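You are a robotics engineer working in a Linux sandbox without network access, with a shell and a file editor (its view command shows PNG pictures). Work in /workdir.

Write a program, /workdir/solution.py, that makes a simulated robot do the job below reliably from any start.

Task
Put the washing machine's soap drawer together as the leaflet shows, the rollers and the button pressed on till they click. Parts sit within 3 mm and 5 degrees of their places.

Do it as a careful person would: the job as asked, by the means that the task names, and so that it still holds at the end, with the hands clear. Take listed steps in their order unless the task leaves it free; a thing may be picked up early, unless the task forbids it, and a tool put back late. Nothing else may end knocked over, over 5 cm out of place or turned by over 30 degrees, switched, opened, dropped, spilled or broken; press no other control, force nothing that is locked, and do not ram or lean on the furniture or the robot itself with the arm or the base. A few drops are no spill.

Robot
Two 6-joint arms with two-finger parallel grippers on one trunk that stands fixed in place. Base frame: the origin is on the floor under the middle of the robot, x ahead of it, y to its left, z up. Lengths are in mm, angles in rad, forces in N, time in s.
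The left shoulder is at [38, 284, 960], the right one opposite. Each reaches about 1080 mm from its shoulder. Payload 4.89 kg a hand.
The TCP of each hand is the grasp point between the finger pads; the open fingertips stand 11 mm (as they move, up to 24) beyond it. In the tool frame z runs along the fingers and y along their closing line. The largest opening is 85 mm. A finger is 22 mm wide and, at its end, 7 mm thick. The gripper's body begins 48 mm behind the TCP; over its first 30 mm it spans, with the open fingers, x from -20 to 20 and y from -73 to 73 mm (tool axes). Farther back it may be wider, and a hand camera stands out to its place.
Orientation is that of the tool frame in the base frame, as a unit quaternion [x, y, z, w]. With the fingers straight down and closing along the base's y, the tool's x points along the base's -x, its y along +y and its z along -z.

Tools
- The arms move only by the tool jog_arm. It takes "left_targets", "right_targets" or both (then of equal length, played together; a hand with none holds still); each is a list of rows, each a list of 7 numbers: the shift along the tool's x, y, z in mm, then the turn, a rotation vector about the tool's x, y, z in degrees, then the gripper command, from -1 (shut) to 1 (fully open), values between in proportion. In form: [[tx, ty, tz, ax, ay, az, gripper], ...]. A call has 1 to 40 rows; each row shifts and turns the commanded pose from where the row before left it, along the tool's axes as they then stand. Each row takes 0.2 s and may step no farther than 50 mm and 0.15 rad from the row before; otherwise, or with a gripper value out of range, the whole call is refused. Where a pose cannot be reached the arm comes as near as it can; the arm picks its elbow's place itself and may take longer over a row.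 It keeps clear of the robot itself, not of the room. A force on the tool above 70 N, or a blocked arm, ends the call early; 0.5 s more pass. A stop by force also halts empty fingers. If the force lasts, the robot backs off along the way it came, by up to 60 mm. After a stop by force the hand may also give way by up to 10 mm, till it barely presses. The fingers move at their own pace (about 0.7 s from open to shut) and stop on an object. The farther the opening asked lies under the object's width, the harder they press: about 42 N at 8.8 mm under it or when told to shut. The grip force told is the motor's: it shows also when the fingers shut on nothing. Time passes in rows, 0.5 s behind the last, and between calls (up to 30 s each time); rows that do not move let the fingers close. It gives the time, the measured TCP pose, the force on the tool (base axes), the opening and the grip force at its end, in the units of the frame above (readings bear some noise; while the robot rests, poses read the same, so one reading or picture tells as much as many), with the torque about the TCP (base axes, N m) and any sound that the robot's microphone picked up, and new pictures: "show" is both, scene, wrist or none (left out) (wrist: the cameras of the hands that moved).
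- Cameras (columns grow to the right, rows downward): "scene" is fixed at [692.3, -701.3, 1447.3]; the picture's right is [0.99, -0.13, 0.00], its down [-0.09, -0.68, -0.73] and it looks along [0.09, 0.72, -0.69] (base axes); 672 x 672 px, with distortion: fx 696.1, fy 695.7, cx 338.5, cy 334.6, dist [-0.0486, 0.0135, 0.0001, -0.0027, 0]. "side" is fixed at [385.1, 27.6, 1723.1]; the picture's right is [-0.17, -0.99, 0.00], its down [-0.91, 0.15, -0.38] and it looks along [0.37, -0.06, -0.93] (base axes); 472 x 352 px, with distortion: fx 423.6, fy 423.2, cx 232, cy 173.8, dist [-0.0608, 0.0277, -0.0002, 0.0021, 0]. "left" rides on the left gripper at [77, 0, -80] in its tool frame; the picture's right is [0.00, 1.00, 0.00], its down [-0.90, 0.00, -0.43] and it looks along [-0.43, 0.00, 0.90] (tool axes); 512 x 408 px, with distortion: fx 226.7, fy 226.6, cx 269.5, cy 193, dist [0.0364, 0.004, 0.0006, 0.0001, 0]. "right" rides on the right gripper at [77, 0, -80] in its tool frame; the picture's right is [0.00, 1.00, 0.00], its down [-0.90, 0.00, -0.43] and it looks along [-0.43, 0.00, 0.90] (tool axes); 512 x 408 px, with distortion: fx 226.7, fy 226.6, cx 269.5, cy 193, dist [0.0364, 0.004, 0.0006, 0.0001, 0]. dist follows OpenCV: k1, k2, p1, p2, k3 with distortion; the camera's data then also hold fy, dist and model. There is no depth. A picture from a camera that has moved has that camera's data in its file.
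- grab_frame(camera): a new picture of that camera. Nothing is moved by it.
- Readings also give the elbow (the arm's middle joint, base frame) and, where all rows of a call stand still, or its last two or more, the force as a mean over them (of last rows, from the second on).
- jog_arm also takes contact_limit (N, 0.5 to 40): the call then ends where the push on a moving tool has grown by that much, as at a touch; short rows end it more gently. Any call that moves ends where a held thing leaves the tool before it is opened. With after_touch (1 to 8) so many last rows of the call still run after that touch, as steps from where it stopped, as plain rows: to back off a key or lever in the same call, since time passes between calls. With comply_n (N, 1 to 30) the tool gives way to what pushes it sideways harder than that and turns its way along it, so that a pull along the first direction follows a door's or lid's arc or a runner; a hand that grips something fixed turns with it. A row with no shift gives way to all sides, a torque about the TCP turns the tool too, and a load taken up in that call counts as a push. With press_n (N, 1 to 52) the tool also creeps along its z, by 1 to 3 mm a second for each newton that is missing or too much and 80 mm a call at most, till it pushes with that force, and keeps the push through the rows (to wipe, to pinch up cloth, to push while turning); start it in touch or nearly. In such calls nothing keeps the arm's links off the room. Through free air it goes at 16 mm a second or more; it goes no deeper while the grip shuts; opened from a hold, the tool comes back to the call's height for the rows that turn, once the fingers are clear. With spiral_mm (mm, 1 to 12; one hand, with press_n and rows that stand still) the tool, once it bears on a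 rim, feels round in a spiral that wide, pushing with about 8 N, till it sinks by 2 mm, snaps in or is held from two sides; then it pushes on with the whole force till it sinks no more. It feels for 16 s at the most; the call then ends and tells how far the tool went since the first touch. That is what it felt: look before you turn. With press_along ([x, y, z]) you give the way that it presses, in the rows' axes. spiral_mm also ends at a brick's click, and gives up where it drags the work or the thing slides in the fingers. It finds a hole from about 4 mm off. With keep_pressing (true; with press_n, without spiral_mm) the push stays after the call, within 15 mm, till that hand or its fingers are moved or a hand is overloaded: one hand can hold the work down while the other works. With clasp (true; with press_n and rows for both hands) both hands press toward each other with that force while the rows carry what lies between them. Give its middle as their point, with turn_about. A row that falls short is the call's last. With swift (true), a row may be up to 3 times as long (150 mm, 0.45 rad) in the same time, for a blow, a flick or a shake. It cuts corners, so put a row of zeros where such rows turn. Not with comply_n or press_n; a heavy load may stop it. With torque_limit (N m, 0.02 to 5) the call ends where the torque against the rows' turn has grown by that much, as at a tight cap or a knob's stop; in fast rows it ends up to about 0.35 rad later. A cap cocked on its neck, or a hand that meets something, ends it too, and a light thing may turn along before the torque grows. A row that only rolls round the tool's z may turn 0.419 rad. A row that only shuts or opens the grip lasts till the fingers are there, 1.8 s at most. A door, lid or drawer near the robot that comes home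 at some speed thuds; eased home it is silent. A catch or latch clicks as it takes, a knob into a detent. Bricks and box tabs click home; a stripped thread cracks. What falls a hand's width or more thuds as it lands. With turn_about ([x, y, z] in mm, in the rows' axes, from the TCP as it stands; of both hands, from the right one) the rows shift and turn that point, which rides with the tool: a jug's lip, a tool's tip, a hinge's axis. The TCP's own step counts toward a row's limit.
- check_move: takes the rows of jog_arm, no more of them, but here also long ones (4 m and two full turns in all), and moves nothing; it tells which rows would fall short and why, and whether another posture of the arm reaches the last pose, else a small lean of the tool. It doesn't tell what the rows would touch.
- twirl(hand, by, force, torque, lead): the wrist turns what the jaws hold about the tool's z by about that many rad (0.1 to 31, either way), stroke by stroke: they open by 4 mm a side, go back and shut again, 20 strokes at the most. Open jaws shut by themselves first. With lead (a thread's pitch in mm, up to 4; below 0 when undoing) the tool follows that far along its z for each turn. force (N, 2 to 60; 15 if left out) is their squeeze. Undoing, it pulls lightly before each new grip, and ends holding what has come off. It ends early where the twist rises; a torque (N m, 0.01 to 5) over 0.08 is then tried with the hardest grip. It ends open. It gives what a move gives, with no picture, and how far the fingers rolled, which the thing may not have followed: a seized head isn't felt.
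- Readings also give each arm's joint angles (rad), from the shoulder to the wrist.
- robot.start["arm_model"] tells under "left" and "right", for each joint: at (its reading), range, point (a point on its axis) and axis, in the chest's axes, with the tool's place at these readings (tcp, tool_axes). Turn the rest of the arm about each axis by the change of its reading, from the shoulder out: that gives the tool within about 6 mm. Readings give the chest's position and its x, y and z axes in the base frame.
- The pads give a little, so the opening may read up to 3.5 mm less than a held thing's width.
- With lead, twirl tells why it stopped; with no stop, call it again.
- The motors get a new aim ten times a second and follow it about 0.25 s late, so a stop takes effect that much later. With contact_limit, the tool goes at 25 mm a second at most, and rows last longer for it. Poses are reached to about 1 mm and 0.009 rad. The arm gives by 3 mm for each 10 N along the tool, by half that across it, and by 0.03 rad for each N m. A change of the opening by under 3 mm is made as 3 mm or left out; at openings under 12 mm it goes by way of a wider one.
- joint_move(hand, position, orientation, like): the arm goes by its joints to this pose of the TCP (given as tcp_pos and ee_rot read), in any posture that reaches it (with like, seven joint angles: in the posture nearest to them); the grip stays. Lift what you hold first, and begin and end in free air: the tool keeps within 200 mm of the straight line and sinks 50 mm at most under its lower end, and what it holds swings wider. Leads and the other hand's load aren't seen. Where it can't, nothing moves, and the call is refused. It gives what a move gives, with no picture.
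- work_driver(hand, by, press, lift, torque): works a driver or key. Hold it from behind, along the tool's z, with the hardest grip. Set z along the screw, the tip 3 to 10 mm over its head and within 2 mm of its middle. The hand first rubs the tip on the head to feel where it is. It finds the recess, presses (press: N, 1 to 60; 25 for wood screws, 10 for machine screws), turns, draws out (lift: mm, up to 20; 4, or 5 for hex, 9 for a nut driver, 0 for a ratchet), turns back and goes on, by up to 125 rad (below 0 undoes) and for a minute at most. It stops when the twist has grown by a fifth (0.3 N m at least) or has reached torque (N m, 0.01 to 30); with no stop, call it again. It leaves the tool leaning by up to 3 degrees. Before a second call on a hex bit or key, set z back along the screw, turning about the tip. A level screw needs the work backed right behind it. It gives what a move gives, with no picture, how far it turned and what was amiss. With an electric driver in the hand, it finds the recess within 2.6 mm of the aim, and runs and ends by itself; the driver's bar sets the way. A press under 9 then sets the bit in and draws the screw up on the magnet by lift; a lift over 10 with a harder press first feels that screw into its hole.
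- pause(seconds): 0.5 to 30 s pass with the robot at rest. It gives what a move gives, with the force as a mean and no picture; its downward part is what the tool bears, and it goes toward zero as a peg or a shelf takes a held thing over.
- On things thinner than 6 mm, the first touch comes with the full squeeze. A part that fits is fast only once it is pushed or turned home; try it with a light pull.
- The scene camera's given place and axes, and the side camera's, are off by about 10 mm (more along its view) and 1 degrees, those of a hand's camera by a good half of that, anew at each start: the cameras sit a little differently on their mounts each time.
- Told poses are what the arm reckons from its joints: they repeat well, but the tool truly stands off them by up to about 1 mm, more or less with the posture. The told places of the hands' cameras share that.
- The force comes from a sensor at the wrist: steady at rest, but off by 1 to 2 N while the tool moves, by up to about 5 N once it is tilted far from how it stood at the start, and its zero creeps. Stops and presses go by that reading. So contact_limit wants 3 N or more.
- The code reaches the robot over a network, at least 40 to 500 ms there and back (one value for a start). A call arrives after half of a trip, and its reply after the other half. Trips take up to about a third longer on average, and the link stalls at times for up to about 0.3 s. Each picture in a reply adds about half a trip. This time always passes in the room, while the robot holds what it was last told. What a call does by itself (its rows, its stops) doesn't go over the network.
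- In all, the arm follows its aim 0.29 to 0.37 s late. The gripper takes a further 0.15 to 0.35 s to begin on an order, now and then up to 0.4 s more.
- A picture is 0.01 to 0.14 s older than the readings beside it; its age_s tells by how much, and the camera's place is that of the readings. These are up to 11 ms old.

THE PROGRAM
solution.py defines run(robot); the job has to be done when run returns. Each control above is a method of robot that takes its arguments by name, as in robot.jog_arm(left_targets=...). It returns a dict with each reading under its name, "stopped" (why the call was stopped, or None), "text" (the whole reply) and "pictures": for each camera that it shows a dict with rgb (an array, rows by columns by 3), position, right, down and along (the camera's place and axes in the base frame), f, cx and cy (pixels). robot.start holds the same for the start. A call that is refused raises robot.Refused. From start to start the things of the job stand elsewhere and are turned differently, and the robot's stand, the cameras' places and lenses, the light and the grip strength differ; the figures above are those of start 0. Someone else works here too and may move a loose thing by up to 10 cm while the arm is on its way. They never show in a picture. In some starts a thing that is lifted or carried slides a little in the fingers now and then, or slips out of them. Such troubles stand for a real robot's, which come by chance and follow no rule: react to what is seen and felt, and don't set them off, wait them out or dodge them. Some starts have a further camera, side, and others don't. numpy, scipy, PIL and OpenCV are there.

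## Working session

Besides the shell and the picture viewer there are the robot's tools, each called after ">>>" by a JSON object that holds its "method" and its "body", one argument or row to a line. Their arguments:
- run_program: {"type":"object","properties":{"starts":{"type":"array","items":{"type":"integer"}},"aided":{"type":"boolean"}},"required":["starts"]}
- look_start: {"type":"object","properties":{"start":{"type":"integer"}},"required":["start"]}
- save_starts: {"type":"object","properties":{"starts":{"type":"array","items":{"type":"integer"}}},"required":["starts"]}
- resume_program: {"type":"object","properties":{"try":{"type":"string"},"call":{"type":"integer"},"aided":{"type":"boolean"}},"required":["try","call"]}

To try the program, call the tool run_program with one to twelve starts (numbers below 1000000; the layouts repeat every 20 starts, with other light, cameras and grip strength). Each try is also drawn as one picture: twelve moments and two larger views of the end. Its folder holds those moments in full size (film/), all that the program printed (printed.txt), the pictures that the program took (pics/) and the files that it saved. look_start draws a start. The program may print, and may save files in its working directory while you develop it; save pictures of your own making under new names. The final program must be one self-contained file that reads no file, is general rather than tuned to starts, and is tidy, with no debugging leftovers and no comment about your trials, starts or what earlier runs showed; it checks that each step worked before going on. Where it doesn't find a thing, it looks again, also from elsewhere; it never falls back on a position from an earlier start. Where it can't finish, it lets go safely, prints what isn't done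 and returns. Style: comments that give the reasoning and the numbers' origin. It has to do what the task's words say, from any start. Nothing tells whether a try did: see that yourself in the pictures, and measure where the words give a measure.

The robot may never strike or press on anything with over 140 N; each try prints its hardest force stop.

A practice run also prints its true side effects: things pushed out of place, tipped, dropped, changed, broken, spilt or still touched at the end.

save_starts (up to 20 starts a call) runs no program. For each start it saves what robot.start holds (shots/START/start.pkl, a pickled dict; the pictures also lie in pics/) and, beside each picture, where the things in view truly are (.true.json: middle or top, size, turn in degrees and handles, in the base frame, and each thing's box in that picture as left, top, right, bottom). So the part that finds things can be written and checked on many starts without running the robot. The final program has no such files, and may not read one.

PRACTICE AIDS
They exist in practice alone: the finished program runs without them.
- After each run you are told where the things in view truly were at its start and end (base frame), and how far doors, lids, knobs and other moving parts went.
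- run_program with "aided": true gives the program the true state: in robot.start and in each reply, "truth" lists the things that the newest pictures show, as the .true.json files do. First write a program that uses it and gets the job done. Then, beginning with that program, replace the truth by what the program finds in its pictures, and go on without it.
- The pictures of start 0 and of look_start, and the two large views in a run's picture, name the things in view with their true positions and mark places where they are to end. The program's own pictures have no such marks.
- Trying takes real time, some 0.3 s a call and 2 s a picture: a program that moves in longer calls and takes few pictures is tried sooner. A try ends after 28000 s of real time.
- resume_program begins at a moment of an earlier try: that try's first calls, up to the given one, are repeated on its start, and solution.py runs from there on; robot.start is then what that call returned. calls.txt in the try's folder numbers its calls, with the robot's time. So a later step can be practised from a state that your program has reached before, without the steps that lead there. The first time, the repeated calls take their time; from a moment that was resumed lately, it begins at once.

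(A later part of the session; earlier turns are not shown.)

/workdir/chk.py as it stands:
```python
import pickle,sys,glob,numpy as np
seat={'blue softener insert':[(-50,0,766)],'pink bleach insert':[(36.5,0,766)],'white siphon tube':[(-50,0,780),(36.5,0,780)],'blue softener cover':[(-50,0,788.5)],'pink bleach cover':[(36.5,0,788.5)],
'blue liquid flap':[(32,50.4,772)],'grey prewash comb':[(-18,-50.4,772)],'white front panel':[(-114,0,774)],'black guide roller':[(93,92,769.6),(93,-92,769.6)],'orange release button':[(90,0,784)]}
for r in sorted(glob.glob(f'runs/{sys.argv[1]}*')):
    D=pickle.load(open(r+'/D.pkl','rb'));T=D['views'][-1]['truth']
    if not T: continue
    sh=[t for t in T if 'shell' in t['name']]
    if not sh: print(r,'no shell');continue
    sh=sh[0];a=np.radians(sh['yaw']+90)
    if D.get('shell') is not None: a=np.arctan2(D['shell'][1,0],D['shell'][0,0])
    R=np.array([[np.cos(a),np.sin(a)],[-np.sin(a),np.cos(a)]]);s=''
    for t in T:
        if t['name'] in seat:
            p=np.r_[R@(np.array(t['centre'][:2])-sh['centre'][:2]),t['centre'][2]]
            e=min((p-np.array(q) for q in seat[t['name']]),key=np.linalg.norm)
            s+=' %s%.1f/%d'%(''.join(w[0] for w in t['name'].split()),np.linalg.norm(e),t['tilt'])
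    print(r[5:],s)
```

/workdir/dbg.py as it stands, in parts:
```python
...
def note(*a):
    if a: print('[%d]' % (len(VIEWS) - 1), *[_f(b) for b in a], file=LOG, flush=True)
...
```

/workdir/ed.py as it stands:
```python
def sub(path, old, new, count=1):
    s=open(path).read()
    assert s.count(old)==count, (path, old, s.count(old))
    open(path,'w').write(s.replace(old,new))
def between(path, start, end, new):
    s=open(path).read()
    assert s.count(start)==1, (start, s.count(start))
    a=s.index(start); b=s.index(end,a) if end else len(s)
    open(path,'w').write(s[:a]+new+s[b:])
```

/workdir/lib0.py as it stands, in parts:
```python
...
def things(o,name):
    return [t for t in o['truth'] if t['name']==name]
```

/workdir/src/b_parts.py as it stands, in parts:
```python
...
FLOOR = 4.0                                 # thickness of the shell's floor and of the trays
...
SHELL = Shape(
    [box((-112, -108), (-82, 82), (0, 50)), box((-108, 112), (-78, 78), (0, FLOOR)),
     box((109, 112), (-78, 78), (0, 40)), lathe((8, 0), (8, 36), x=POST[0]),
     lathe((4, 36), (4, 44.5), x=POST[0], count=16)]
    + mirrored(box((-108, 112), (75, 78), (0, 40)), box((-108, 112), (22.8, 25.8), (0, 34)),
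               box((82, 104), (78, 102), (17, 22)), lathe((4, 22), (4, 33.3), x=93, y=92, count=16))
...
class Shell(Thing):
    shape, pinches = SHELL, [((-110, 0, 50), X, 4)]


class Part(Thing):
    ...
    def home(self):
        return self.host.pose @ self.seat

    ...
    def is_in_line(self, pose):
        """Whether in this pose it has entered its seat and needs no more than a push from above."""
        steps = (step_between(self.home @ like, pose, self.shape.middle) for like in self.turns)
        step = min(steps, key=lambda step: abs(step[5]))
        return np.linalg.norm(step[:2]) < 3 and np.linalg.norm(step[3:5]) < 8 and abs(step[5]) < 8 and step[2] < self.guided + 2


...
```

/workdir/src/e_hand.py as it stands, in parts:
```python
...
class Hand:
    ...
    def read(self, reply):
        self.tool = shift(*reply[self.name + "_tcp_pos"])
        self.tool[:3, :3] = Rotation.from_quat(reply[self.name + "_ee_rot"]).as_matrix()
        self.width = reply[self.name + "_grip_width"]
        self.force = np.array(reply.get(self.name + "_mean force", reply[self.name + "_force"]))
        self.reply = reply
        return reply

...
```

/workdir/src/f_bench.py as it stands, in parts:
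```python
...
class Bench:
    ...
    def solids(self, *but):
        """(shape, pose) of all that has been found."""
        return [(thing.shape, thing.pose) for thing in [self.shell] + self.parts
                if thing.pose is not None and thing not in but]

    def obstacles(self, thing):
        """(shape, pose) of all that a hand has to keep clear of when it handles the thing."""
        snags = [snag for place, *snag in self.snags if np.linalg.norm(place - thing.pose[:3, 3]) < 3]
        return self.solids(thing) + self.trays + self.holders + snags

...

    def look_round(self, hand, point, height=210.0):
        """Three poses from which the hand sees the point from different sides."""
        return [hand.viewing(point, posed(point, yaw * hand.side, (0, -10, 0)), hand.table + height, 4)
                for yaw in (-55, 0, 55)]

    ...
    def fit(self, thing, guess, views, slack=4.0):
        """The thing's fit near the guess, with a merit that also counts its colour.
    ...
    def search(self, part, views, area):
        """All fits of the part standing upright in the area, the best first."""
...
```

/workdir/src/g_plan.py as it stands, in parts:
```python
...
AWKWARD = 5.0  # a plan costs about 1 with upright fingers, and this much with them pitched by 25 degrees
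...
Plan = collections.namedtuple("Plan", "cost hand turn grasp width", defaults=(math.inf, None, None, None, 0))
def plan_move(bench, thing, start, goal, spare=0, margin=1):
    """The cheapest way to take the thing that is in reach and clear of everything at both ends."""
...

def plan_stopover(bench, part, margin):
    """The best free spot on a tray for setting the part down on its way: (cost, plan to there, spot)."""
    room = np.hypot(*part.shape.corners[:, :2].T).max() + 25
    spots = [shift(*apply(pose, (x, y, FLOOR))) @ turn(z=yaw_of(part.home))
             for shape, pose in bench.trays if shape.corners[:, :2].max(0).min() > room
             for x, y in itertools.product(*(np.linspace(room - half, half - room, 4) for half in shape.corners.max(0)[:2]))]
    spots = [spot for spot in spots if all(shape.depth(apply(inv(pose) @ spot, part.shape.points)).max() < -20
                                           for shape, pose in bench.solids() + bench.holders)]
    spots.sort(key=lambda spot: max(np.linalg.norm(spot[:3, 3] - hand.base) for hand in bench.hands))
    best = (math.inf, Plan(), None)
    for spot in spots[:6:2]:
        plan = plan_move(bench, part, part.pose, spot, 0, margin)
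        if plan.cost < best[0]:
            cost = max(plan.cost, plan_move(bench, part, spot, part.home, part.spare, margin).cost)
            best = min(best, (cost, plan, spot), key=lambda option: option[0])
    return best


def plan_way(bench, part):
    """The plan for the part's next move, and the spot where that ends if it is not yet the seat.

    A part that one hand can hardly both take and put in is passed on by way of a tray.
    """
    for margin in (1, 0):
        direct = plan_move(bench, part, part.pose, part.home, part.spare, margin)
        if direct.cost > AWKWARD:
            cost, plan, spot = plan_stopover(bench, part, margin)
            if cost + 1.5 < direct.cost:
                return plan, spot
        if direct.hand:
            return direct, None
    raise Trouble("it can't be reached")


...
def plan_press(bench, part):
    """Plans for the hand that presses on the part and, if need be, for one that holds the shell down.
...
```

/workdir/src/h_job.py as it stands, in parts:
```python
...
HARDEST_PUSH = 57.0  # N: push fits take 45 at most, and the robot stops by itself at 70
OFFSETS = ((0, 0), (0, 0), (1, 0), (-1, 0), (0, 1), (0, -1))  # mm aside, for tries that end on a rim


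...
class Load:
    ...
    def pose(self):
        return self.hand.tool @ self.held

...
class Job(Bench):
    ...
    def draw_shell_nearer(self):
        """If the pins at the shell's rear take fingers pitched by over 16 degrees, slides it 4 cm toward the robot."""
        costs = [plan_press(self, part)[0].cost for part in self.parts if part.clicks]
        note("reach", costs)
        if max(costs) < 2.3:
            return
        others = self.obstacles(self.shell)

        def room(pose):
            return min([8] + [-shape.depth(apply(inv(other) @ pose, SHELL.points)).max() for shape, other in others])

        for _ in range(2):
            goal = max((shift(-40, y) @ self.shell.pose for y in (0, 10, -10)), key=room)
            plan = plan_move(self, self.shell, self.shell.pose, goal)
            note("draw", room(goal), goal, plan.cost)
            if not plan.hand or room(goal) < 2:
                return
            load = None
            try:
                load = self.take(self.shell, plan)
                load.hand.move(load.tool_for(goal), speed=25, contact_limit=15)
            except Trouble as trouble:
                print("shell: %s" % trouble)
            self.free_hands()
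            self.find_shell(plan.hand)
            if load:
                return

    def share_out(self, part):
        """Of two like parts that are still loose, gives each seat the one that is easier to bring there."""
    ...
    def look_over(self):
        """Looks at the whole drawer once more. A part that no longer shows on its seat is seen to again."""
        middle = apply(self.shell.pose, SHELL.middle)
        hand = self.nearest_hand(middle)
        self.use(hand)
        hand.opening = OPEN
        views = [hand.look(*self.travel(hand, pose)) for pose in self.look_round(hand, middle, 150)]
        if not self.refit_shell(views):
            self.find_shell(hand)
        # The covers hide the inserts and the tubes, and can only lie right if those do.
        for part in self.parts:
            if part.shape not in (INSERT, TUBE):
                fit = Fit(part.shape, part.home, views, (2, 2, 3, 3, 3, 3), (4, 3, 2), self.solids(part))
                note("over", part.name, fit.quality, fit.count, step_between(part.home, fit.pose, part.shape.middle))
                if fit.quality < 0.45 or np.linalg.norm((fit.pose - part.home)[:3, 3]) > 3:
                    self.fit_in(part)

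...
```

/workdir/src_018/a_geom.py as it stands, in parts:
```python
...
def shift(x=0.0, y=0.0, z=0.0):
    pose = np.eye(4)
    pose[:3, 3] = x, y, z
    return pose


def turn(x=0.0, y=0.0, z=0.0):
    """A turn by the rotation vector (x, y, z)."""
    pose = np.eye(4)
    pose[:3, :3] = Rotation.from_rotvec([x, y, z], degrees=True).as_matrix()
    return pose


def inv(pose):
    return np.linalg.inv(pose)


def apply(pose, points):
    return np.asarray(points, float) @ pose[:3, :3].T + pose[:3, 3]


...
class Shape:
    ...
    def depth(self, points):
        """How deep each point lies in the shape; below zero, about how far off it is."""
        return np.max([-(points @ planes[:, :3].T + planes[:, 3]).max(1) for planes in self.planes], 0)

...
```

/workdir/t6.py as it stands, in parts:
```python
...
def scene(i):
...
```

```bash
cd /workdir; python3 chk.py 019; for r in runs/019*; do echo "== $r"; grep "=====\|TROUBLE\|reach\|draw\|SLID\|stopped\|on a rim\|over " $r/log.txt | cut -c1-170; done
```

```text
019_start119  bsi1.3/0 wst0.8/0 bsc2.1/0 pbi0.8/0 wst2.1/0 pbc1.7/0 blf0.3/0 gpc0.9/0 wfp0.1/0 bgr1.0/0 bgr0.4/0 orb0.1/0
019_start129  bsi1.0/0 wst0.8/0 bsc1.1/0 pbi0.8/0 wst1.0/0 pbc0.8/0 blf0.6/0 gpc0.5/0 wfp0.3/1 bgr0.5/0 bgr0.8/0 orb0.3/0
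019_start149  bsi0.8/0 wst1.2/0 bsc1.5/0 pbi0.4/0 wst1.4/0 pbc1.2/0 blf0.5/0 gpc0.9/0 wfp0.7/1 bgr0.5/0 bgr0.6/0 orb0.6/0
019_start158  bsi0.9/0 wst1.0/0 bsc1.1/0 pbi0.7/0 wst0.9/0 pbc0.8/0 blf0.7/0 gpc0.7/0 wfp0.6/0 bgr0.7/0 bgr0.6/0 orb0.4/0
== runs/019_start119
[25] find pink cover ((0.77 0.77 0.96 841 <754.05 247.42 743.82 yaw 6.28 rv [ 0. -0.]>) (0.34 0.37 0.74 859 <749.39 239.45 748.27 yaw 95.82 rv [-9.23 -5.98]>))
[25] find blue cover ((0.87 0.87 0.97 844 <763.89 157.93 743.42 yaw 6.07 rv [-0.  0.]>) (0.38 0.42 0.75 862 <751.02 156.55 743.50 yaw 6.14 rv [-0.  0.]>))
[25] checkpoint 28 draw
[25] reach (2.92 2.25 2.98)
[25] draw 8 <803.65 -38.29 739.75 yaw 2.11 rv [0. 0.]> 1.13
[30] ===== pink insert left 2.56 <-2.7 0.0 57.1 yaw 0.0 lean [ 0. -8.]> None
[35] lowered True <-0.14 0.24 19.46 yaw -0.11 rv [-0.09  0.34]> [-0.09 -0.11  0.21] stopped in row 9 (left hand): the force on the tool changed by as much as was asked; t
[37] ===== blue insert left 1.31 <-0.0 0.0 55.8 yaw 0.0 lean [ 0. -0.]> None
[42] lowered True <-0.31 -0.38 18.49 yaw -0.22 rv [-0.08  0.16]> [ 0.79  0.19 -2.47] stopped in row 9 (left hand): the force on the tool changed by as much as was asked; 
[44] ===== tube in the pink insert right 1.01 <-0.0 0.0 68.0 yaw 0.0 lean [ 0. -0.]> None
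[51] ===== tube in the blue insert left 0.72 <-0.0 0.0 68.0 yaw 0.0 lean [ 0. -0.]> None
[58] ===== pink cover left 3.69 <-2.5 0.0 27.6 yaw 0.0 lean [ 0. -8.]> None
[65] ===== blue cover left 2.51 <-0.0 0.0 26.3 yaw 0.0 lean [ 0. -0.]> None
[72] ===== comb right 1.82 <-0.0 0.0 70.3 yaw 0.0 lean [ 0. -0.]> None
[79] ===== flap right 1.74 <-2.1 0.0 67.1 yaw 0.0 lean [ 0. -8.]> None
[86] ===== left roller left 4.19 <-5.9 0.0 30.5 yaw 0.0 lean [  0. -16.]> None
[91] lowered True <0.44 0.11 0.95 yaw -0.28 rv [ 0.1  -0.15]> [0.11 0.08 1.54] stopped in row 7 (left hand): the force on the tool changed by as much as was asked; the co
[93] ===== right roller right 2.71 <-0.0 0.0 28.4 yaw 0.0 lean [ 0. -0.]> None
[98] lowered True <0.17 0.33 2.31 yaw -0.06 rv [ 0.16 -0.19]> [-0.4   0.06  1.39] stopped in row 7 (right hand): the force on the tool changed by as much as was asked; th
[100] ===== button right 2.62 <-2.8 0.0 29.6 yaw 0.0 lean [ 0. -8.]> None
[105] lowered True <-0.56 -0.10 1.83 yaw 0.02 rv [-0.05  0.22]> [0.01 0.08 1.13] stopped in row 6 (right hand): the force on the tool changed by as much as was asked; the
[110] ===== panel right 1.87 <-4.5 -0.0 78.5 yaw 90.0 lean [ 0. -0.]> None
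[115] lowered True <0.46 0.13 -0.23 yaw 0.16 rv [ 0.06 -0.17]> [-0.25  0.17  0.88] stopped in row 20 (right hand): the force on the tool changed by as much as was asked; 
[120] over pink cover 0.76 411 [-0.47  0.47  1.17  1.88  0.47  0.74]
[120] over blue cover 0.88 264 [ 0.55 -0.12  0.13  2.05  0.74 -0.25]
[120] over comb 0.59 283 [ 0.95 -0.29  0.69 -0.79 -1.33  1.19]
[120] over flap 0.80 432 [-0.8  -1.25  4.01  1.66 -0.56  0.65]
[122] over left roller 0.80 210 [ 1.26 -0.39 -0.32 -0.25 -0.47 -0.09]
[122] over right roller 0.78 220 [ 0.71 -1.17 -0.25  0.3  -0.57  0.24]
[122] over button 0.81 276 [-1.41 -1.02  2.67  0.24  1.   -0.02]
[124] over panel 0.63 127 [-0.14  0.11  1.05 -0.01  1.27  0.44]
== runs/019_start129
[25] find pink cover ((0.87 0.87 0.80 727 <830.83 346.63 742.81 yaw 11.83 rv [-8.94 -2.06]>) (0.43 0.45 0.62 754 <819.18 346.05 739.43 yaw 11.06 rv [-0. -0.]>))
[25] find blue cover ((0.90 0.90 0.97 892 <806.67 176.20 743.98 yaw 173.27 rv [-0.  0.]>) (0.41 0.45 0.74 871 <793.62 177.81 743.95 yaw -6.95 rv [-0.  0.]>))
[25] checkpoint 28 draw
[25] reach (3.32 2.22 3.14)
[25] draw 8 <812.44 -31.39 739.67 yaw -4.71 rv [0. 0.]> 1.16
[30] ===== pink insert left 2.67 <-2.7 0.0 57.1 yaw 0.0 lean [ 0. -8.]> None
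[35] lowered True <-0.16 0.03 18.51 yaw -0.00 rv [0.22 0.02]> [-0.4  -0.09 -1.52] stopped in row 9 (left hand): the force on the tool changed by as much as was asked; the
[37] ===== blue insert left 1.58 <-0.0 0.0 55.8 yaw 0.0 lean [ 0. -0.]> None
[42] lowered True <-0.02 -0.03 18.86 yaw -0.27 rv [ 0.08 -0.03]> [ 0.53  0.05 -0.55] stopped in row 8 (left hand): the force on the tool changed by as much as was asked; 
[44] ===== tube in the pink insert right 1.80 <-2.1 0.0 69.3 yaw 0.0 lean [ 0. -8.]> None
[51] ===== tube in the blue insert left 0.72 <-0.0 0.0 68.0 yaw 0.0 lean [ 0. -0.]> None
[58] ===== pink cover left 2.46 <-0.0 0.0 24.2 yaw -90.0 lean [-0. -0.]> <850.53 257.86 743.67 yaw -4.28 rv [0. 0.]>
[65] look for pink cover ((0.98 0.98 0.94 438 <850.82 257.45 743.99 yaw 175.38 rv [-0. -0.]>) (0.45 0.49 0.74 450 <844.71 252.42 740.90 yaw 85.42 rv [-0. -0.]>))
[65] ===== pink cover left 3.83 <-2.5 0.0 27.6 yaw 0.0 lean [ 0. -8.]> None
[72] ===== blue cover left 2.47 <-0.0 0.0 26.3 yaw 0.0 lean [ 0. -0.]> None
[79] ===== comb right 1.71 <-0.0 0.0 70.3 yaw 0.0 lean [ 0. -0.]> None
[86] ===== flap right 2.34 <-2.1 0.0 67.1 yaw 0.0 lean [ 0. -8.]> None
[93] ===== left roller left 6.31 <-9.3 0.0 30.8 yaw 0.0 lean [  0. -24.]> None
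[98] lowered True <0.60 0.01 9.65 yaw -0.17 rv [ 0.07 -0.11]> [ 0.22  0.55 -0.74] stopped in row 6 (left hand): the force on the tool changed by as much as was asked; the
[100] ===== right roller right 2.56 <-0.0 0.0 28.4 yaw 0.0 lean [ 0. -0.]> None
[105] lowered True <-0.08 0.11 2.38 yaw 0.08 rv [ 0.08 -0.06]> [0.34 0.81 1.22] stopped in row 7 (right hand): the force on the tool changed by as much as was asked; the 
[107] ===== button right 2.69 <-5.3 0.0 28.4 yaw 0.0 lean [  0. -16.]> None
[112] lowered True <-0.02 -0.31 1.81 yaw 0.12 rv [ 0.1  -0.27]> [0.08 0.26 0.65] stopped in row 6 (right hand): the force on the tool changed by as much as was asked; the
[117] ===== panel right 2.75 <-4.5 -0.0 78.5 yaw 90.0 lean [ 0. -0.]> None
[122] lowered True <0.38 0.35 -0.13 yaw -0.16 rv [ 0.2  -0.07]> [-0.36 -0.01  1.72] stopped in row 20 (right hand): the force on the tool changed by as much as was asked;
[127] over pink cover 0.84 401 [ 0.14 -0.44 -0.73 -0.44 -0.59 -0.41]
[127] over blue cover 0.92 327 [ 0.04 -0.02 -0.35 -1.93  0.44 -0.09]
[127] over comb 0.81 218 [ 0.65 -1.17 -3.75 -1.17  0.46 -0.04]
[129] over flap 0.83 427 [ 0.66 -0.47  0.58  0.47 -0.2   0.46]
[129] over left roller 0.72 218 [ 1.12  0.36 -0.8  -0.47 -0.88  0.25]
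[129] over right roller 0.74 218 [ 0.63 -0.32 -0.11 -0.17 -0.5  -0.13]
[129] over button 0.82 279 [-0.06 -0.05  0.57 -0.1   0.67  0.13]
[129] over panel 0.62 189 [-0.84  0.35  0.4  -0.01  1.38  0.11]
== runs/019_start149
[25] find pink cover ((0.90 0.90 0.59 675 <830.46 346.61 743.49 yaw 12.01 rv [-9.19 -1.78]>) (0.36 0.47 0.44 703 <817.59 345.64 740.19 yaw 11.45 rv [-0. -0.]>))
[25] find blue cover ((0.92 0.92 0.92 892 <806.35 176.51 744.57 yaw 173.18 rv [-0.  0.]>) (0.43 0.47 0.68 871 <793.17 178.17 744.63 yaw -6.98 rv [-0.  0.]>))
[25] checkpoint 28 draw
[25] reach (3.32 2.22 3.14)
[25] draw 8 <812.35 -31.19 740.22 yaw -4.81 rv [0. 0.]> 1.16
[30] ===== pink insert left 2.68 <-2.7 0.0 57.1 yaw 0.0 lean [ 0. -8.]> None
[35] lowered True <0.23 0.42 18.17 yaw -0.16 rv [-0.02  0.2 ]> [-0.08  0.74 -1.99] stopped in row 8 (left hand): the force on the tool changed by as much as was asked; th
[37] ===== blue insert left 1.57 <-0.0 0.0 55.8 yaw 0.0 lean [ 0. -0.]> None
[42] lowered True <-0.13 -0.10 17.46 yaw 0.15 rv [-0.01  0.17]> [ 0.52 -1.23 -3.3 ] stopped in row 9 (left hand): the force on the tool changed by as much as was asked; t
[44] ===== tube in the pink insert right 1.79 <-2.1 0.0 69.3 yaw 0.0 lean [ 0. -8.]> None
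[51] ===== tube in the blue insert left 0.72 <-0.0 0.0 68.0 yaw 0.0 lean [ 0. -0.]> None
[56] lowered True <-0.29 0.20 0.57 yaw 0.14 rv [ 0.15 -0.04]> [ 0.58 -0.14  1.42] stopped in row 15 (left hand): the force on the tool changed by as much as was asked; th
[58] ===== pink cover left 5.22 <-0.0 2.2 25.5 yaw -90.0 lean [-8. -0.]> None
[65] ===== blue cover left 2.47 <-0.0 0.0 26.3 yaw 0.0 lean [ 0. -0.]> None
[72] ===== comb right 2.00 <-0.0 0.0 70.3 yaw 0.0 lean [ 0. -0.]> None
[79] ===== flap right 3.51 <-2.8 0.0 71.6 yaw 0.0 lean [ 0. -8.]> None
[86] ===== left roller left 6.31 <-9.3 0.0 30.8 yaw 0.0 lean [  0. -24.]> None
[96] ===== right roller right 2.41 <-0.0 0.0 28.4 yaw 0.0 lean [ 0. -0.]> None
[101] lowered True <0.74 0.09 2.11 yaw 0.07 rv [0.03 0.04]> [0.04 0.05 0.88] stopped in row 7 (right hand): the force on the tool changed by as much as was asked; the com
[106] ===== button right 2.79 <-2.8 0.0 29.6 yaw 0.0 lean [ 0. -8.]> None
[111] lowered True <-0.30 0.23 2.35 yaw -0.14 rv [ 0.11 -0.04]> [-0.14 -0.31  1.29] stopped in row 6 (right hand): the force on the tool changed by as much as was asked; 
[116] ===== panel right 2.73 <-4.5 -0.0 78.5 yaw 90.0 lean [ 0. -0.]> None
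[121] lowered True <0.65 -0.31 49.75 yaw 0.07 rv [ 0.09 -0.13]> [-0.43  0.    2.15] stopped in row 5 (right hand): the force on the tool changed by as much as was asked; 
[121] on a rim <0.56 -0.00 53.06 yaw 0.07 rv [ 0.26 -0.28]>
[128] over pink cover 0.83 411 [-0.08  0.53  0.26 -0.14  0.16  0.1 ]
[128] over blue cover 0.91 315 [ 0.27  0.07  0.24  0.45  0.33 -0.19]
[128] over comb 0.85 206 [-0.01 -1.02 -0.3  -0.64 -0.55  0.55]
[128] over flap 0.84 414 [ 0.47 -0.07  0.15 -0.41 -0.24 -0.46]
[128] over left roller 0.77 238 [-0.45 -0.69  1.23 -1.44 -0.74 -0.12]
[128] over right roller 0.75 245 [-0.19  0.28  1.02  0.46 -0.93  0.1 ]
[128] over button 0.81 276 [-1.6  -0.09  2.51 -0.25  0.84 -0.07]
[130] over panel 0.67 162 [-0.12 -0.67  1.15  0.35  0.49  0.15]
== runs/019_start158
[25] find pink cover ((0.84 0.84 0.79 749 <861.09 383.37 740.01 yaw 19.06 rv [-0. -0.]>) (0.52 0.52 0.70 736 <853.13 380.62 740.08 yaw 18.86 rv [ 0. -0.]>))
[25] find blue cover ((0.89 0.89 0.92 906 <836.67 166.21 743.51 yaw -0.02 rv [ 0. -0.]>) (0.37 0.40 0.71 907 <823.26 166.23 743.58 yaw -0.31 rv [0. 0.]>))
[25] checkpoint 28 draw
[25] reach (2.99 1.81 2.79)
[25] draw 8 <797.82 -25.99 740.31 yaw -5.62 rv [0. 0.]> 1.13
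[30] ===== pink insert left 2.27 <-2.7 0.0 57.1 yaw 0.0 lean [ 0. -8.]> None
[35] lowered True <0.19 -0.21 18.30 yaw 0.06 rv [ 0.33 -0.1 ]> [ 0.23 -0.22 -2.06] stopped in row 8 (left hand): the force on the tool changed by as much as was asked; th
[37] ===== blue insert left 2.34 <-2.7 0.0 57.1 yaw 0.0 lean [ 0. -8.]> None
[42] lowered True <0.27 0.27 19.82 yaw -0.08 rv [ 0.23 -0.32]> [ 0.45 -0.28 -0.88] stopped in row 8 (left hand): the force on the tool changed by as much as was asked; th
[44] ===== tube in the pink insert left 1.46 <-2.1 0.0 69.3 yaw 0.0 lean [ 0. -8.]> None
[51] ===== tube in the blue insert left 0.72 <-0.0 0.0 68.0 yaw 0.0 lean [ 0. -0.]> None
[56] lowered True <0.48 0.15 0.92 yaw 0.39 rv [-0.09  0.02]> [ 0.03 -0.22  1.05] stopped in row 15 (left hand): the force on the tool changed by as much as was asked; the
[58] ===== pink cover left 3.34 <-2.5 0.0 27.6 yaw 0.0 lean [ 0. -8.]> None
[65] ===== blue cover left 2.50 <-0.0 0.0 27.8 yaw 0.0 lean [ 0. -0.]> None
[72] ===== comb right 1.21 <-0.0 0.0 70.3 yaw 0.0 lean [ 0. -0.]> None
[79] ===== flap right 2.12 <-2.5 0.0 69.6 yaw 0.0 lean [ 0. -8.]> None
[86] ===== left roller left 5.12 <-5.9 0.0 30.5 yaw 0.0 lean [  0. -16.]> None
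[91] lowered True <0.38 -0.24 9.10 yaw 0.27 rv [-0.11  0.08]> [-0.22  0.25 -0.58] stopped in row 6 (left hand): the force on the tool changed by as much as was asked; the
[96] ===== right roller right 2.11 <-0.0 0.0 28.4 yaw 0.0 lean [ 0. -0.]> None
[101] lowered True <-0.09 -0.35 1.57 yaw 0.20 rv [0.1  0.03]> [ 0.41 -0.58  1.29] stopped in row 7 (right hand): the force on the tool changed by as much as was asked; th
[106] ===== button right 2.55 <-2.8 0.0 29.6 yaw 0.0 lean [ 0. -8.]> None
[111] lowered True <0.34 0.32 7.73 yaw 0.21 rv [-0.04  0.06]> [-0.48 -0.2   0.58] stopped in row 5 (right hand): the force on the tool changed by as much as was asked; th
[111] on a rim <0.53 0.09 11.83 yaw 0.21 rv [-0.06 -0.17]>
[113] lowered True <-0.19 0.13 7.74 yaw 0.18 rv [-0.08 -0.16]> [-0.38 -1.11  1.45] stopped in row 5 (right hand): the force on the tool changed by as much as was asked; t
[113] on a rim <-0.17 0.23 11.54 yaw 0.18 rv [-0.08 -0.16]>
[115] lowered True <-0.44 -0.13 8.19 yaw 0.18 rv [-0.05 -0.12]> [ 0.16 -0.18 -0.57] stopped in row 5 (right hand): the force on the tool changed by as much as was asked; 
[115] on a rim <-0.15 -0.19 12.09 yaw 0.18 rv [-0.05 -0.12]>
[117] lowered True <-0.21 0.40 2.64 yaw -0.29 rv [0.1  0.16]> [0.05 0.32 1.19] stopped in row 6 (right hand): the force on the tool changed by as much as was asked; the c
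[122] ===== panel right 1.72 <-4.5 -0.0 78.5 yaw 90.0 lean [ 0. -0.]> None
[127] lowered True <-0.29 0.30 0.58 yaw -0.24 rv [-0.01  0.24]> [-0.13 -0.21  0.18] stopped in row 20 (right hand): the force on the tool changed by as much as was asked;
[132] over pink cover 0.84 409 [ 0.23  0.36 -0.68  0.14 -0.39 -0.73]
[132] over blue cover 0.95 314 [ 0.06  0.39 -1.13 -1.22  0.3   0.49]
[132] over comb 0.90 227 [ 0.92 -0.5  -2.14 -0.78 -0.21  0.45]
[132] over flap 0.86 422 [-0.53 -0.51  1.2  -0.73 -0.26 -0.18]
[132] over left roller 0.79 216 [ 1.24  0.42 -0.8  -0.37 -0.56  0.31]
[132] over right roller 0.82 216 [ 0.75 -0.7  -0.48  0.09 -0.72  0.05]
[132] over button 0.79 278 [ 0.34 -0.25  0.15  0.18  0.02  0.19]
[132] over panel 0.61 168 [-1.32  0.65  0.94  0.81  3.68 -0.05]
```

View /workdir/runs/019_start129/film.png

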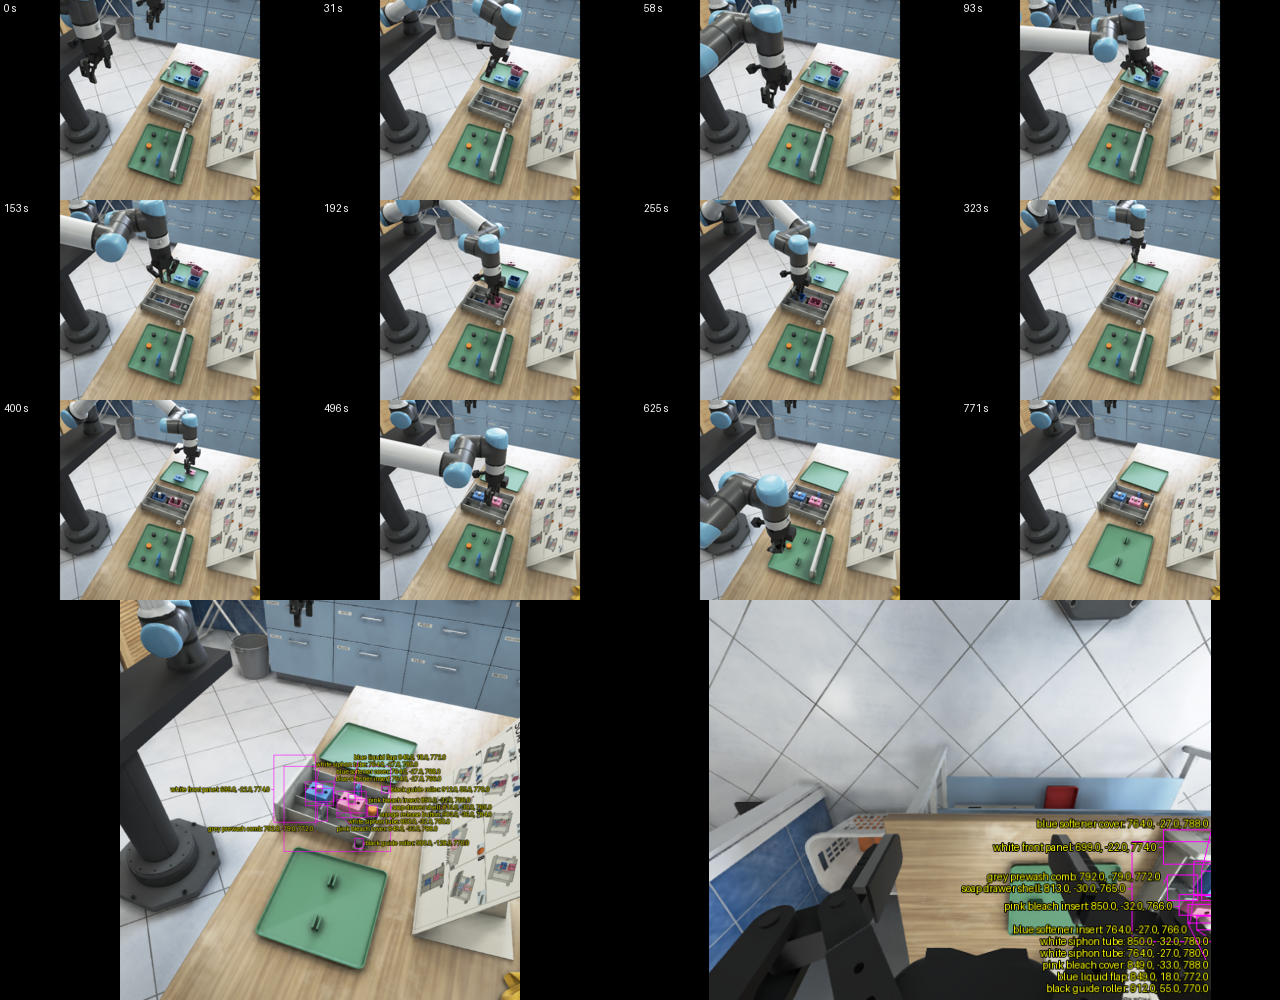

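```bash
cd /workdir && cat > rim.py <<'EOF'
import glob,re,sys,collections
S=collections.defaultdict(list)
for r in sorted(sum((glob.glob(f'runs/{a}*') for a in sys.argv[1:]),[])):
    try: L=open(r+'/log.txt').read().split('\n')
    except: continue
    cur=None
    for l in L:
        m=re.search(r'===== (.*) (left|right) ([\d.]+) <(.*?)>',l)
        if m: cur=dict(run=r[5:],name=m[1],hand=m[2],cost=m[3],g=m[4],rims=0,press=0);S[m[1].split()[-1] if 'tube' not in m[1] else 'tube'].append(cur)
        if 'on a rim' in l: cur['rims']+=1
        if '] pressed' in l and cur: cur['press']+=1
        if '] pushed' in l: cur['end']=l.split('pushed')[1]
for k,v in S.items():
    print(k,len(v),'rims',collections.Counter(c['rims'] for c in v),'press',sum(c['press']>0 for c in v))
    for c in v:
        if c['rims']: print('    ',c['run'],c['name'],c['hand'],c['cost'],c['g'],c['rims'],c.get('end'))
EOF
python3 rim.py 016 017 018 019; sed -n '/===== button/,/===== panel/p' runs/019_start158/log.txt | cut -c1-150
```

```text
insert 62 rims Counter({0: 62}) press 7
tube 60 rims Counter({0: 60}) press 2
cover 62 rims Counter({0: 62}) press 0
comb 31 rims Counter({0: 31}) press 0
flap 30 rims Counter({0: 29, 1: 1}) press 1
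     016_start108 flap right 3.88 -0.0 3.7 62.9 yaw -90.0 lean [-16.  -0.] 1  <-0.58 -1.46 -1.10 yaw -0.25 rv [-1.07  0.2 ]>
roller 55 rims Counter({0: 47, 1: 6, 3: 1, 5: 1}) press 28
     016_start100 right roller right 2.80 -0.0 0.0 28.4 yaw 0.0 lean [ 0. -0.] 1  <0.40 0.06 1.16 yaw 0.12 rv [0.47 0.05]>
     016_start106 right roller right 2.44 -0.0 0.0 28.4 yaw 0.0 lean [ 0. -0.] 1  <0.12 1.16 1.06 yaw -0.35 rv [0.59 0.57]>
     017_start101 right roller right 1.41 -0.0 0.0 28.4 yaw 0.0 lean [ 0. -0.] 3  <0.37 -0.17 0.64 yaw 0.19 rv [ 0.   -0.21]>
     018_start113 right roller right 1.79 -0.0 0.0 28.4 yaw 0.0 lean [ 0. -0.] 1  <-0.71 -0.05 0.88 yaw -0.31 rv [0.3  0.28]>
     018_start119 left roller left 6.43 -12.9 0.0 30.6 yaw 0.0 lean [  0. -32.] 5  <0.06 0.09 -0.97 yaw 0.11 rv [ 0.32 -0.19]>
     018_start119 right roller right 2.78 -0.0 0.0 28.4 yaw 0.0 lean [ 0. -0.] 1  <-0.18 0.09 0.86 yaw 0.30 rv [-0.08 -0.34]>
     018_start124 left roller right 1.60 -0.0 0.0 28.4 yaw 0.0 lean [ 0. -0.] 1  <-0.04 -0.32 2.00 yaw -0.05 rv [-0.09 -0.28]>
     018_start130 left roller right 1.89 -0.0 0.0 28.4 yaw 0.0 lean [ 0. -0.] 1  <0.10 0.37 2.06 yaw -0.13 rv [ 0.44 -0.21]>
button 33 rims Counter({0: 30, 1: 2, 3: 1}) press 19
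     017_start101 button right 1.43 -0.0 0.0 28.3 yaw 0.0 lean [ 0. -0.] 1  <0.39 -0.45 1.97 yaw -0.39 rv [-0.25 -0.1 ]>
     018_start113 button right 1.71 -0.0 0.0 29.8 yaw 0.0 lean [ 0. -0.] 1  <0.68 0.78 2.30 yaw -0.02 rv [ 0.12 -0.2 ]>
     019_start158 button right 2.55 -2.8 0.0 29.6 yaw 0.0 lean [ 0. -8.] 3  <0.28 0.22 2.15 yaw -0.40 rv [ 0.08 -0.07]>
panel 31 rims Counter({0: 27, 1: 4}) press 0
     016_start100 panel right 1.77 -4.5 -0.0 78.5 yaw 90.0 lean [ 0. -0.] 1  <0.40 -0.97 0.54 yaw 0.22 rv [ 0.11 -0.23]>
     018_start121 panel right 1.41 -4.5 -0.0 78.5 yaw 90.0 lean [ 0. -0.] 1  <-0.45 1.16 0.61 yaw -0.04 rv [0.3  0.14]>
     018_start138 panel right 1.72 -4.5 -0.0 78.5 yaw 90.0 lean [ 0. -0.] 1  <0.30 0.19 0.71 yaw -0.20 rv [ 0.08 -0.23]>
     019_start149 panel right 2.73 -4.5 -0.0 78.5 yaw 90.0 lean [ 0. -0.] 1  <0.31 0.29 0.13 yaw 0.33 rv [ 0.25 -0.19]>
[106] ===== button right 2.55 <-2.8 0.0 29.6 yaw 0.0 lean [ 0. -8.]> None
[107] confirm 0.80 0.80 92 <762.13 -279.71 745.14 yaw 0.98 rv [-0. -0.]>
[108] confirm 0.89 0.89 88 <762.29 -279.45 745.26 yaw -1.33 rv [ 0. -0.]>
[108] gripped 22.00 [ 0.09 -0.81  0.56] [ 0.42 -0.09 -0.22  0.04  0.1  -0.13]
[109] held 0.95 [ 0.11  0.59  0.42  0.04 -0.05 -0.  ] 22.00
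[109] seat 0.66 0
[110]    other 0.06 [-0.94  0.05  1.63  0.02 -1.03 -0.  ]
[110] held 0.86 [ 0.11  0.08  0.42  0.   -0.04 -0.  ] 22.00
[110] shell 0.85 424 [-0.49  0.41  0.69  0.03 -0.05 -0.1 ]
[111] held 0.89 [ 0.19  0.58  0.47  0.04 -0.05 -0.01] 22.00
[111] shell 0.84 308 [-0.34  0.4  -0.13 -0.   -0.    0.03]
[111] lowered True <0.34 0.32 7.73 yaw 0.21 rv [-0.04  0.06]> [-0.48 -0.2   0.58] stopped in row 5 (right hand): the force on the tool changed by as m
[111]    push <887.6 -33.2 814.1 yaw 10.1 lean [ 1.4 -7.7]> [-0.48 -0.2   0.58] 1 22.00
[111]    push <887.7 -33.1 814.2 yaw 10.1 lean [ 1.4 -7.8]> [-0.48 -0.4   3.38] 1 22.00
[111]    push <887.6 -33.1 814.2 yaw 10.1 lean [ 1.4 -7.8]> [-1.78 -1.    8.48] 1 22.00
[111]    push <887.7 -33.1 814.1 yaw 10.1 lean [ 1.4 -7.9]> [-2.58 -1.2  11.58] 1 22.00
[111] wedged? [-0.09 -0.43  0.07]
[111] on a rim <0.53 0.09 11.83 yaw 0.21 rv [-0.06 -0.17]>
[111] seat 0.63 0
[112] held 0.89 [ 0.04  0.68  0.35  0.03 -0.03 -0.  ] 22.00
[112] shell 0.82 435 [0.46 0.1  0.01 0.01 0.01 0.  ]
[113] held 0.91 [ 0.18  0.5   0.49  0.04 -0.03 -0.01] 22.00
[113] shell 0.82 325 [-0.04 -0.13 -0.11  0.01  0.    0.03]
[113] lowered True <-0.19 0.13 7.74 yaw 0.18 rv [-0.08 -0.16]> [-0.38 -1.11  1.45] stopped in row 5 (right hand): the force on the tool changed by as 
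[113]    push <887.4 -33.4 814.0 yaw 10.1 lean [ 1.4 -7.9]> [-0.38 -1.11  1.45] 1 22.00
[113]    push <887.4 -33.4 814.0 yaw 10.1 lean [ 1.4 -8. ]> [-0.38 -1.11  4.15] 1 22.00
[113]    push <887.3 -33.4 814.0 yaw 10.1 lean [ 1.3 -8.1]> [-1.68 -1.51  9.05] 1 22.00
[113] wedged? [ 0.37 -0.01  0.23]
[113] on a rim <-0.17 0.23 11.54 yaw 0.18 rv [-0.08 -0.16]>
[113] seat 0.63 0
[114]    other 0.05 [-0.68  0.48  1.79  0.04  0.18 -0.  ]
[114] held 0.84 [ 0.22  0.51  0.63  0.02 -0.02 -0.  ] 22.00
[114] shell 0.82 438 [-0.13  0.06 -0.08 -0.01  0.   -0.01]
[115] held 0.88 [ 0.05  0.53  0.36  0.03  0.01 -0.  ] 22.00
[115] shell 0.79 325 [ 0.14 -0.01  0.15  0.   -0.01  0.01]
[115] lowered True <-0.44 -0.13 8.19 yaw 0.18 rv [-0.05 -0.12]> [ 0.16 -0.18 -0.57] stopped in row 5 (right hand): the force on the tool changed by as
[115]    push <888.1 -33.7 814.4 yaw 10.1 lean [ 1.4 -7.9]> [ 0.16 -0.18 -0.57] 1 22.00
[115]    push <888.2 -33.7 814.6 yaw 10.1 lean [ 1.4 -7.9]> [-0.34 -0.48  3.33] 1 22.00
[115]    push <888.2 -33.7 814.5 yaw 10.1 lean [ 1.4 -8. ]> [-1.04 -0.68  8.13] 1 22.00
[115]    push <888.3 -33.6 814.4 yaw 10.1 lean [ 1.5 -8.2]> [-2.14 -1.18 12.93] 1 22.00
[115] wedged? [ 0.29 -0.18  0.13]
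[115] on a rim <-0.15 -0.19 12.09 yaw 0.18 rv [-0.05 -0.12]>
[115] seat 0.66 0
[116]    other 0.04 [-1.15  0.51  1.72  0.09  0.83 -0.01]
[116] held 0.81 [-0.12  0.54  0.28  0.03  0.06 -0.  ] 22.00
[116] shell 0.82 438 [ 0.21  0.03  0.01 -0.    0.01  0.02]
[117]    other 0.04 [-0.87  0.43  1.62  0.11  1.08 -0.02]
[117] held 0.83 [-0.01  0.46  0.36  0.04  0.08 -0.01] 22.00
[117] shell 0.79 323 [-0.12 -0.14 -0.13  0.01  0.01 -0.  ]
[117] lowered True <-0.21 0.40 2.64 yaw -0.29 rv [0.1  0.16]> [0.05 0.32 1.19] stopped in row 6 (right hand): the force on the tool changed by as much
[117]    push <886.4 -33.2 808.7 yaw 9.7 lean [ 1.5 -7.7]> [0.05 0.32 1.19] 1 22.00
[117]    push <886.6 -33.1 808.5 yaw 9.5 lean [ 1.5 -7.8]> [-0.35 -0.28  4.69] 1 22.00
[117]    push <886.7 -33.2 808.4 yaw 9.5 lean [ 1.5 -7.8]> [-1.35 -0.68  7.99] 1 22.00
[117]    push <886.9 -33.3 808.2 yaw 9.5 lean [ 1.5 -7.9]> [-2.85 -1.48 13.29] 1 22.00
[117]    push <886.8 -33.3 808.2 yaw 9.5 lean [ 1.5 -7.9]> [-3.85 -1.88 16.39] 1 22.00
[117] pushed <0.28 0.22 2.15 yaw -0.40 rv [ 0.08 -0.07]>
[119] shell 0.88 713 [-0.53  0.29 -0.04  0.01  0.02  0.05]
[119] inspect 0.82 0.58 181 [ 0.4   0.06  1.78  0.22 -0.51 -0.58]
[120] shell 0.81 351 [-0.27  0.13  0.06 -0.02 -0.01 -0.03]
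[120] touch right <896.0 -29.0 817.3 yaw 25.0 lean [ 3.4 -7.3]> 1.72
[120]    push <896.2 -29.0 819.0 yaw 25.1 lean [ 3.3 -7.4]> [-0.11 -0.19  1.08] 1 0.00
[120]    push <896.3 -29.0 818.8 yaw 25.1 lean [ 3.3 -7.4]> [-0.41 -0.49  4.78] 1 0.00
[120]    push <896.3 -29.0 818.7 yaw 25.1 lean [ 3.3 -7.4]> [-1.01 -0.79  8.18] 1 0.00
[120]    push <896.4 -28.9 818.6 yaw 25.1 lean [ 3.3 -7.4]> [-1.81 -0.69 11.28] 1 0.00
[120]    push <896.8 -28.7 818.1 yaw 25.1 lean [ 3.4 -7.6]> [-1.51 -0.69 14.98] 1 0.00
[120]    push <895.9 -29.0 817.5 yaw 25.1 lean [ 3.3 -7.6]> [-2.21 -1.29 18.78] 2 0.00
[120] pressed 0.22 [-2.21 -1.29 18.78] 1
[122] shell 0.85 770 [ 0.38 -0.31 -0.02  0.02  0.01  0.1 ]
[122] inspect 0.82 0.63 182 [ 0.58  0.04 -0.06  0.33 -0.67  0.01]
[122] checkpoint 365 panel
[122] ===== panel right 1.72 <-4.5 -0.0 78.5 yaw 90.0 lean [ 0. -0.]> None
```

```bash
cd /workdir && cat > /tmp/e4.py <<'EOF'
from ed import *
H='src/h_job.py';F='src/f_bench.py'
sub(H,'''OFFSETS = ((0, 0), (0, 0), (1, 0), (-1, 0), (0, 1), (0, -1))  # mm aside, for tries that end on a rim
''','''# Millimetres aside for one try after another that ends on a rim; the tightest fits leave under 1 mm of play.
OFFSETS = ((0, 0), (0, 0), (1, 0), (-1, 0), (0, 1), (0, -1), (1.2, 1.2), (-1.2, -1.2), (1.2, -1.2), (-1.2, 1.2))
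''')
sub(F,'''    def look_round(self, hand, point, height=210.0):''','''    def look_round(self, hand, point, height=210.0, slant=4.0):''')
sub(F,'hand.table + height, 4)','hand.table + height, slant)')
sub(H,'self.look_round(hand, middle, 150)]','self.look_round(hand, middle, 160, slant=14)]')
sub(H,'if fit.quality < 0.45 or np.linalg.norm((fit.pose - part.home)[:3, 3]) > 3:','if fit.quality < 0.45 or fit.pose[2, 3] > part.home[2, 3] + 4 or not part.is_in_line(fit.pose):')
EOF
python3 /tmp/e4.py; cat > t17.py <<'EOF'
# other shell turns in the known layouts: are there plans for every step?
from t6 import *
rng=np.random.default_rng(int(sys.argv[1]))
for i in map(int,sys.argv[2:]):
  for yaw in (90,-90,180,rng.uniform(-180,180)):
    b=scene(i);t0=time.time();s=''
    b.shell.pose=shift(*b.shell.pose[:3,3])@turn(z=yaw+rng.uniform(-8,8))
    others=b.obstacles(b.shell)
    room=lambda pose:min([8]+[-sh.depth(apply(inv(o)@pose,SHELL.points)).max() for sh,o in others])
    if room(b.shell.pose)<3: print(i,round(yaw),'overlap');continue
    if max(plan_press(b,p)[0].cost for p in b.parts if p.clicks)>2.3:
        goal=max((shift(-40,y)@b.shell.pose for y in (0,10,-10)),key=room);pl=plan_move(b,b.shell,b.shell.pose,goal)
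        s+=' DRAW %.1f room %.0f'%(pl.cost,room(goal))
        if pl.hand and room(goal)>=2: b.shell.pose=goal
    for p in b.parts:
        b.share_out(p)
        try:
            pl,st=plan_way(b,p)
            if st is not None:
                s+=' | %s STOP %.1f'%(p.name,pl.cost);p.pose=st;pl,st=plan_way(b,p);s+=' then %.1f'%pl.cost
            elif pl.cost>5: s+=' | %s %.1f'%(p.name,pl.cost)
        except Trouble: s+=' | %s NONE'%(p.name)
        p.pose=p.home;p.fitted=True
        a,h=plan_press(b,p)
        if a.cost>4: s+=' | %s press %.1f'%(p.name,a.cost)
    print(i,round(yaw),'%.0fs'%(time.time()-t0),s,flush=True)
EOF
(timeout 570 python3 t17.py 1 9 0 5 14 3 > /tmp/a.txt & timeout 570 python3 t17.py 2 18 19 15 8 16 > /tmp/b.txt; wait); cat /tmp/a.txt /tmp/b.txt
```

```text
9 90 27s  DRAW 0.6 room 8 | right roller STOP 3.6 then 3.7
9 -90 13s  | panel 5.1
9 180 12s  | blue cover 5.3 | panel NONE | panel press 4.6
9 4 33s  DRAW 1.2 room 8 | pink cover 5.0 | left roller 5.6
0 90 15s 
0 -90 10s 
0 180 11s  | panel 7.2
0 -28 78s  DRAW 0.7 room 4 | right roller 28.9
5 90 12s 
5 -90 7s 
5 180 9s 
5 91 11s 
14 90 11s 
14 -90 14s 
14 180 9s  | panel 8.2
14 -17 55s  | left roller 12.9
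3 90 13s 
3 -90 13s 
3 180 10s  | panel NONE
3 90 12s 
18 90 27s  DRAW 0.6 room 8 | right roller STOP 3.5 then 3.8
18 -90 15s 
18 180 8s  | panel 8.2 | panel press 4.0
18 -86 9s  DRAW 0.6 room 8
19 90 15s  DRAW 0.6 room 8
19 -90 13s 
19 180 10s  | panel NONE | panel press 4.0
19 82 15s  DRAW 0.6 room 8
15 90 10s 
15 -90 12s  DRAW 0.6 room 8
15 180 12s  | panel NONE
15 22 14s  DRAW 0.9 room 8
8 90 9s 
8 -90 15s 
8 180 10s  | panel 7.4
8 48 overlap
16 90 9s 
16 -90 11s  DRAW 0.6 room 8
16 180 12s  | panel NONE
16 -55 overlap
```

```bash
cd /workdir && cat > /tmp/e5.py <<'EOF'
from ed import *
H='src/h_job.py';G='src/g_plan.py'
between(G,'def plan_stopover','def plan_way','''def free_spots(bench, part):
    """Poses in which the part can stand on a tray, square to it and 2 cm clear of other things."""
    for (shape, pose), quarter in itertools.product(bench.trays, range(max(4 // part.fold, 1))):
        rest = turn(z=90 * quarter)
        room = shape.corners.max(0)[:2] - np.abs(apply(rest, part.shape.corners)).max(0)[:2]
        if room.min() > 9:
            for x, y in itertools.product(*(np.unique(np.linspace(-1, 1, 4) * max(side - 25, 0)) for side in room)):
                spot = pose @ shift(x, y, FLOOR) @ rest
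                if all(other.depth(apply(inv(place) @ spot, part.shape.points)).max() < -20
                       for other, place in bench.solids() + bench.holders):
                    yield spot


def plan_stopover(bench, part, margin):
    """The best of the free spots that lie nearest to both shoulders: (cost of the harder leg, first leg, spot)."""
    spots = sorted(free_spots(bench, part), key=lambda spot: max(np.linalg.norm(spot[:3, 3] - hand.base) for hand in bench.hands))
    best = (math.inf, Plan(), None)
    for spot in spots[:8]:
        plan = plan_move(bench, part, part.pose, spot, 0, margin)
        if plan.cost < best[0] - 0.5:
            cost = max(plan.cost, plan_move(bench, part, spot, part.home, part.spare, margin).cost)
            best = min(best, (cost, plan, spot), key=lambda option: option[0])
    return best


''')
sub('src/b_parts.py','SHELL, [((-110, 0, 50), X, 4)]','SHELL, [((-110, 0, 50), X, 4), ((110.5, 50, 40), X, 3)]')
sub(H,'''        """If the pins at the shell's rear take fingers pitched by over 16 degrees, slides it 4 cm toward the robot."""
        costs = [plan_press(self, part)[0].cost for part in self.parts if part.clicks]
        note("reach", costs)
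        if max(costs) < 2.3:
            return
''','''        """Slides the shell 4 cm toward the robot if its far end is hard to reach.

        That is so where the pins take fingers pitched by over 16 degrees, or the panel a stretched arm.
        """
        panel = self.parts[-1]
        note("reach", [plan_press(self, part)[0].cost for part in self.parts if part.clicks])
        if (max(plan_press(self, part)[0].cost for part in self.parts if part.clicks) < 2.3
                and (panel.pose is None or plan_move(self, panel, panel.pose, panel.home).cost < AWKWARD)):
            return
''')
sub('t17.py','if max(plan_press(b,p)[0].cost for p in b.parts if p.clicks)>2.3:','if max(plan_press(b,p)[0].cost for p in b.parts if p.clicks)>2.3 or plan_move(b,b.parts[-1],b.parts[-1].pose,b.parts[-1].home).cost>5:')
sub('t17.py','(90,-90,180,rng.uniform(-180,180))','(180,180,rng.uniform(-40,40))')
EOF
python3 /tmp/e5.py; (timeout 570 python3 t17.py 1 9 0 5 14 3 > /tmp/a.txt & timeout 570 python3 t17.py 2 18 19 15 8 16 > /tmp/b.txt; wait); cat /tmp/a.txt /tmp/b.txt
```

```text
9 180 17s  DRAW 1.0 room 8 | panel STOP 4.9 then 6.4
9 180 17s  DRAW 1.2 room 8 | panel STOP 2.7 then 6.2
9 1 78s  DRAW 1.0 room 8 | left roller STOP 2.6 then 3.4 | right roller 5.6
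0 180 10s  DRAW 1.1 room 8
0 180 11s  DRAW 1.0 room 8
0 -15 61s  DRAW 0.9 room 8 | left roller 7.2
5 180 9s 
5 180 10s 
5 4 15s 
14 180 15s  DRAW 1.1 room 8 | panel STOP 1.7 then 2.6
14 180 15s  DRAW 1.1 room 8 | panel STOP 1.7 then 3.0
14 -14 19s 
3 180 9s  DRAW 1.2 room 8
3 180 9s  DRAW 1.1 room 8
3 -29 overlap
18 180 14s  DRAW 1.2 room 8 | panel 5.4
18 180 17s  DRAW 1.0 room 8 | panel STOP 4.5 then 5.6
18 -19 104s  DRAW 0.8 room 5 | left roller NONE
19 180 16s  DRAW 1.0 room 8 | panel 7.3
19 180 15s  DRAW 1.2 room 8 | panel 5.3
19 8 18s  DRAW 1.2 room 8
15 180 17s  DRAW 1.2 room 8 | panel STOP 1.7 then 2.0
15 180 17s  DRAW 1.1 room 8 | panel STOP 1.7 then 2.1
15 -18 59s 
8 180 14s  DRAW 1.2 room 8 | panel STOP 1.7 then 2.2
8 180 15s  DRAW 1.1 room 8 | panel STOP 1.7 then 2.3
8 -5 17s 
16 180 15s  DRAW 1.2 room 8 | panel STOP 1.6 then 1.9
16 180 12s  DRAW 1.1 room 8
16 37 13s  DRAW 0.8 room 6
```

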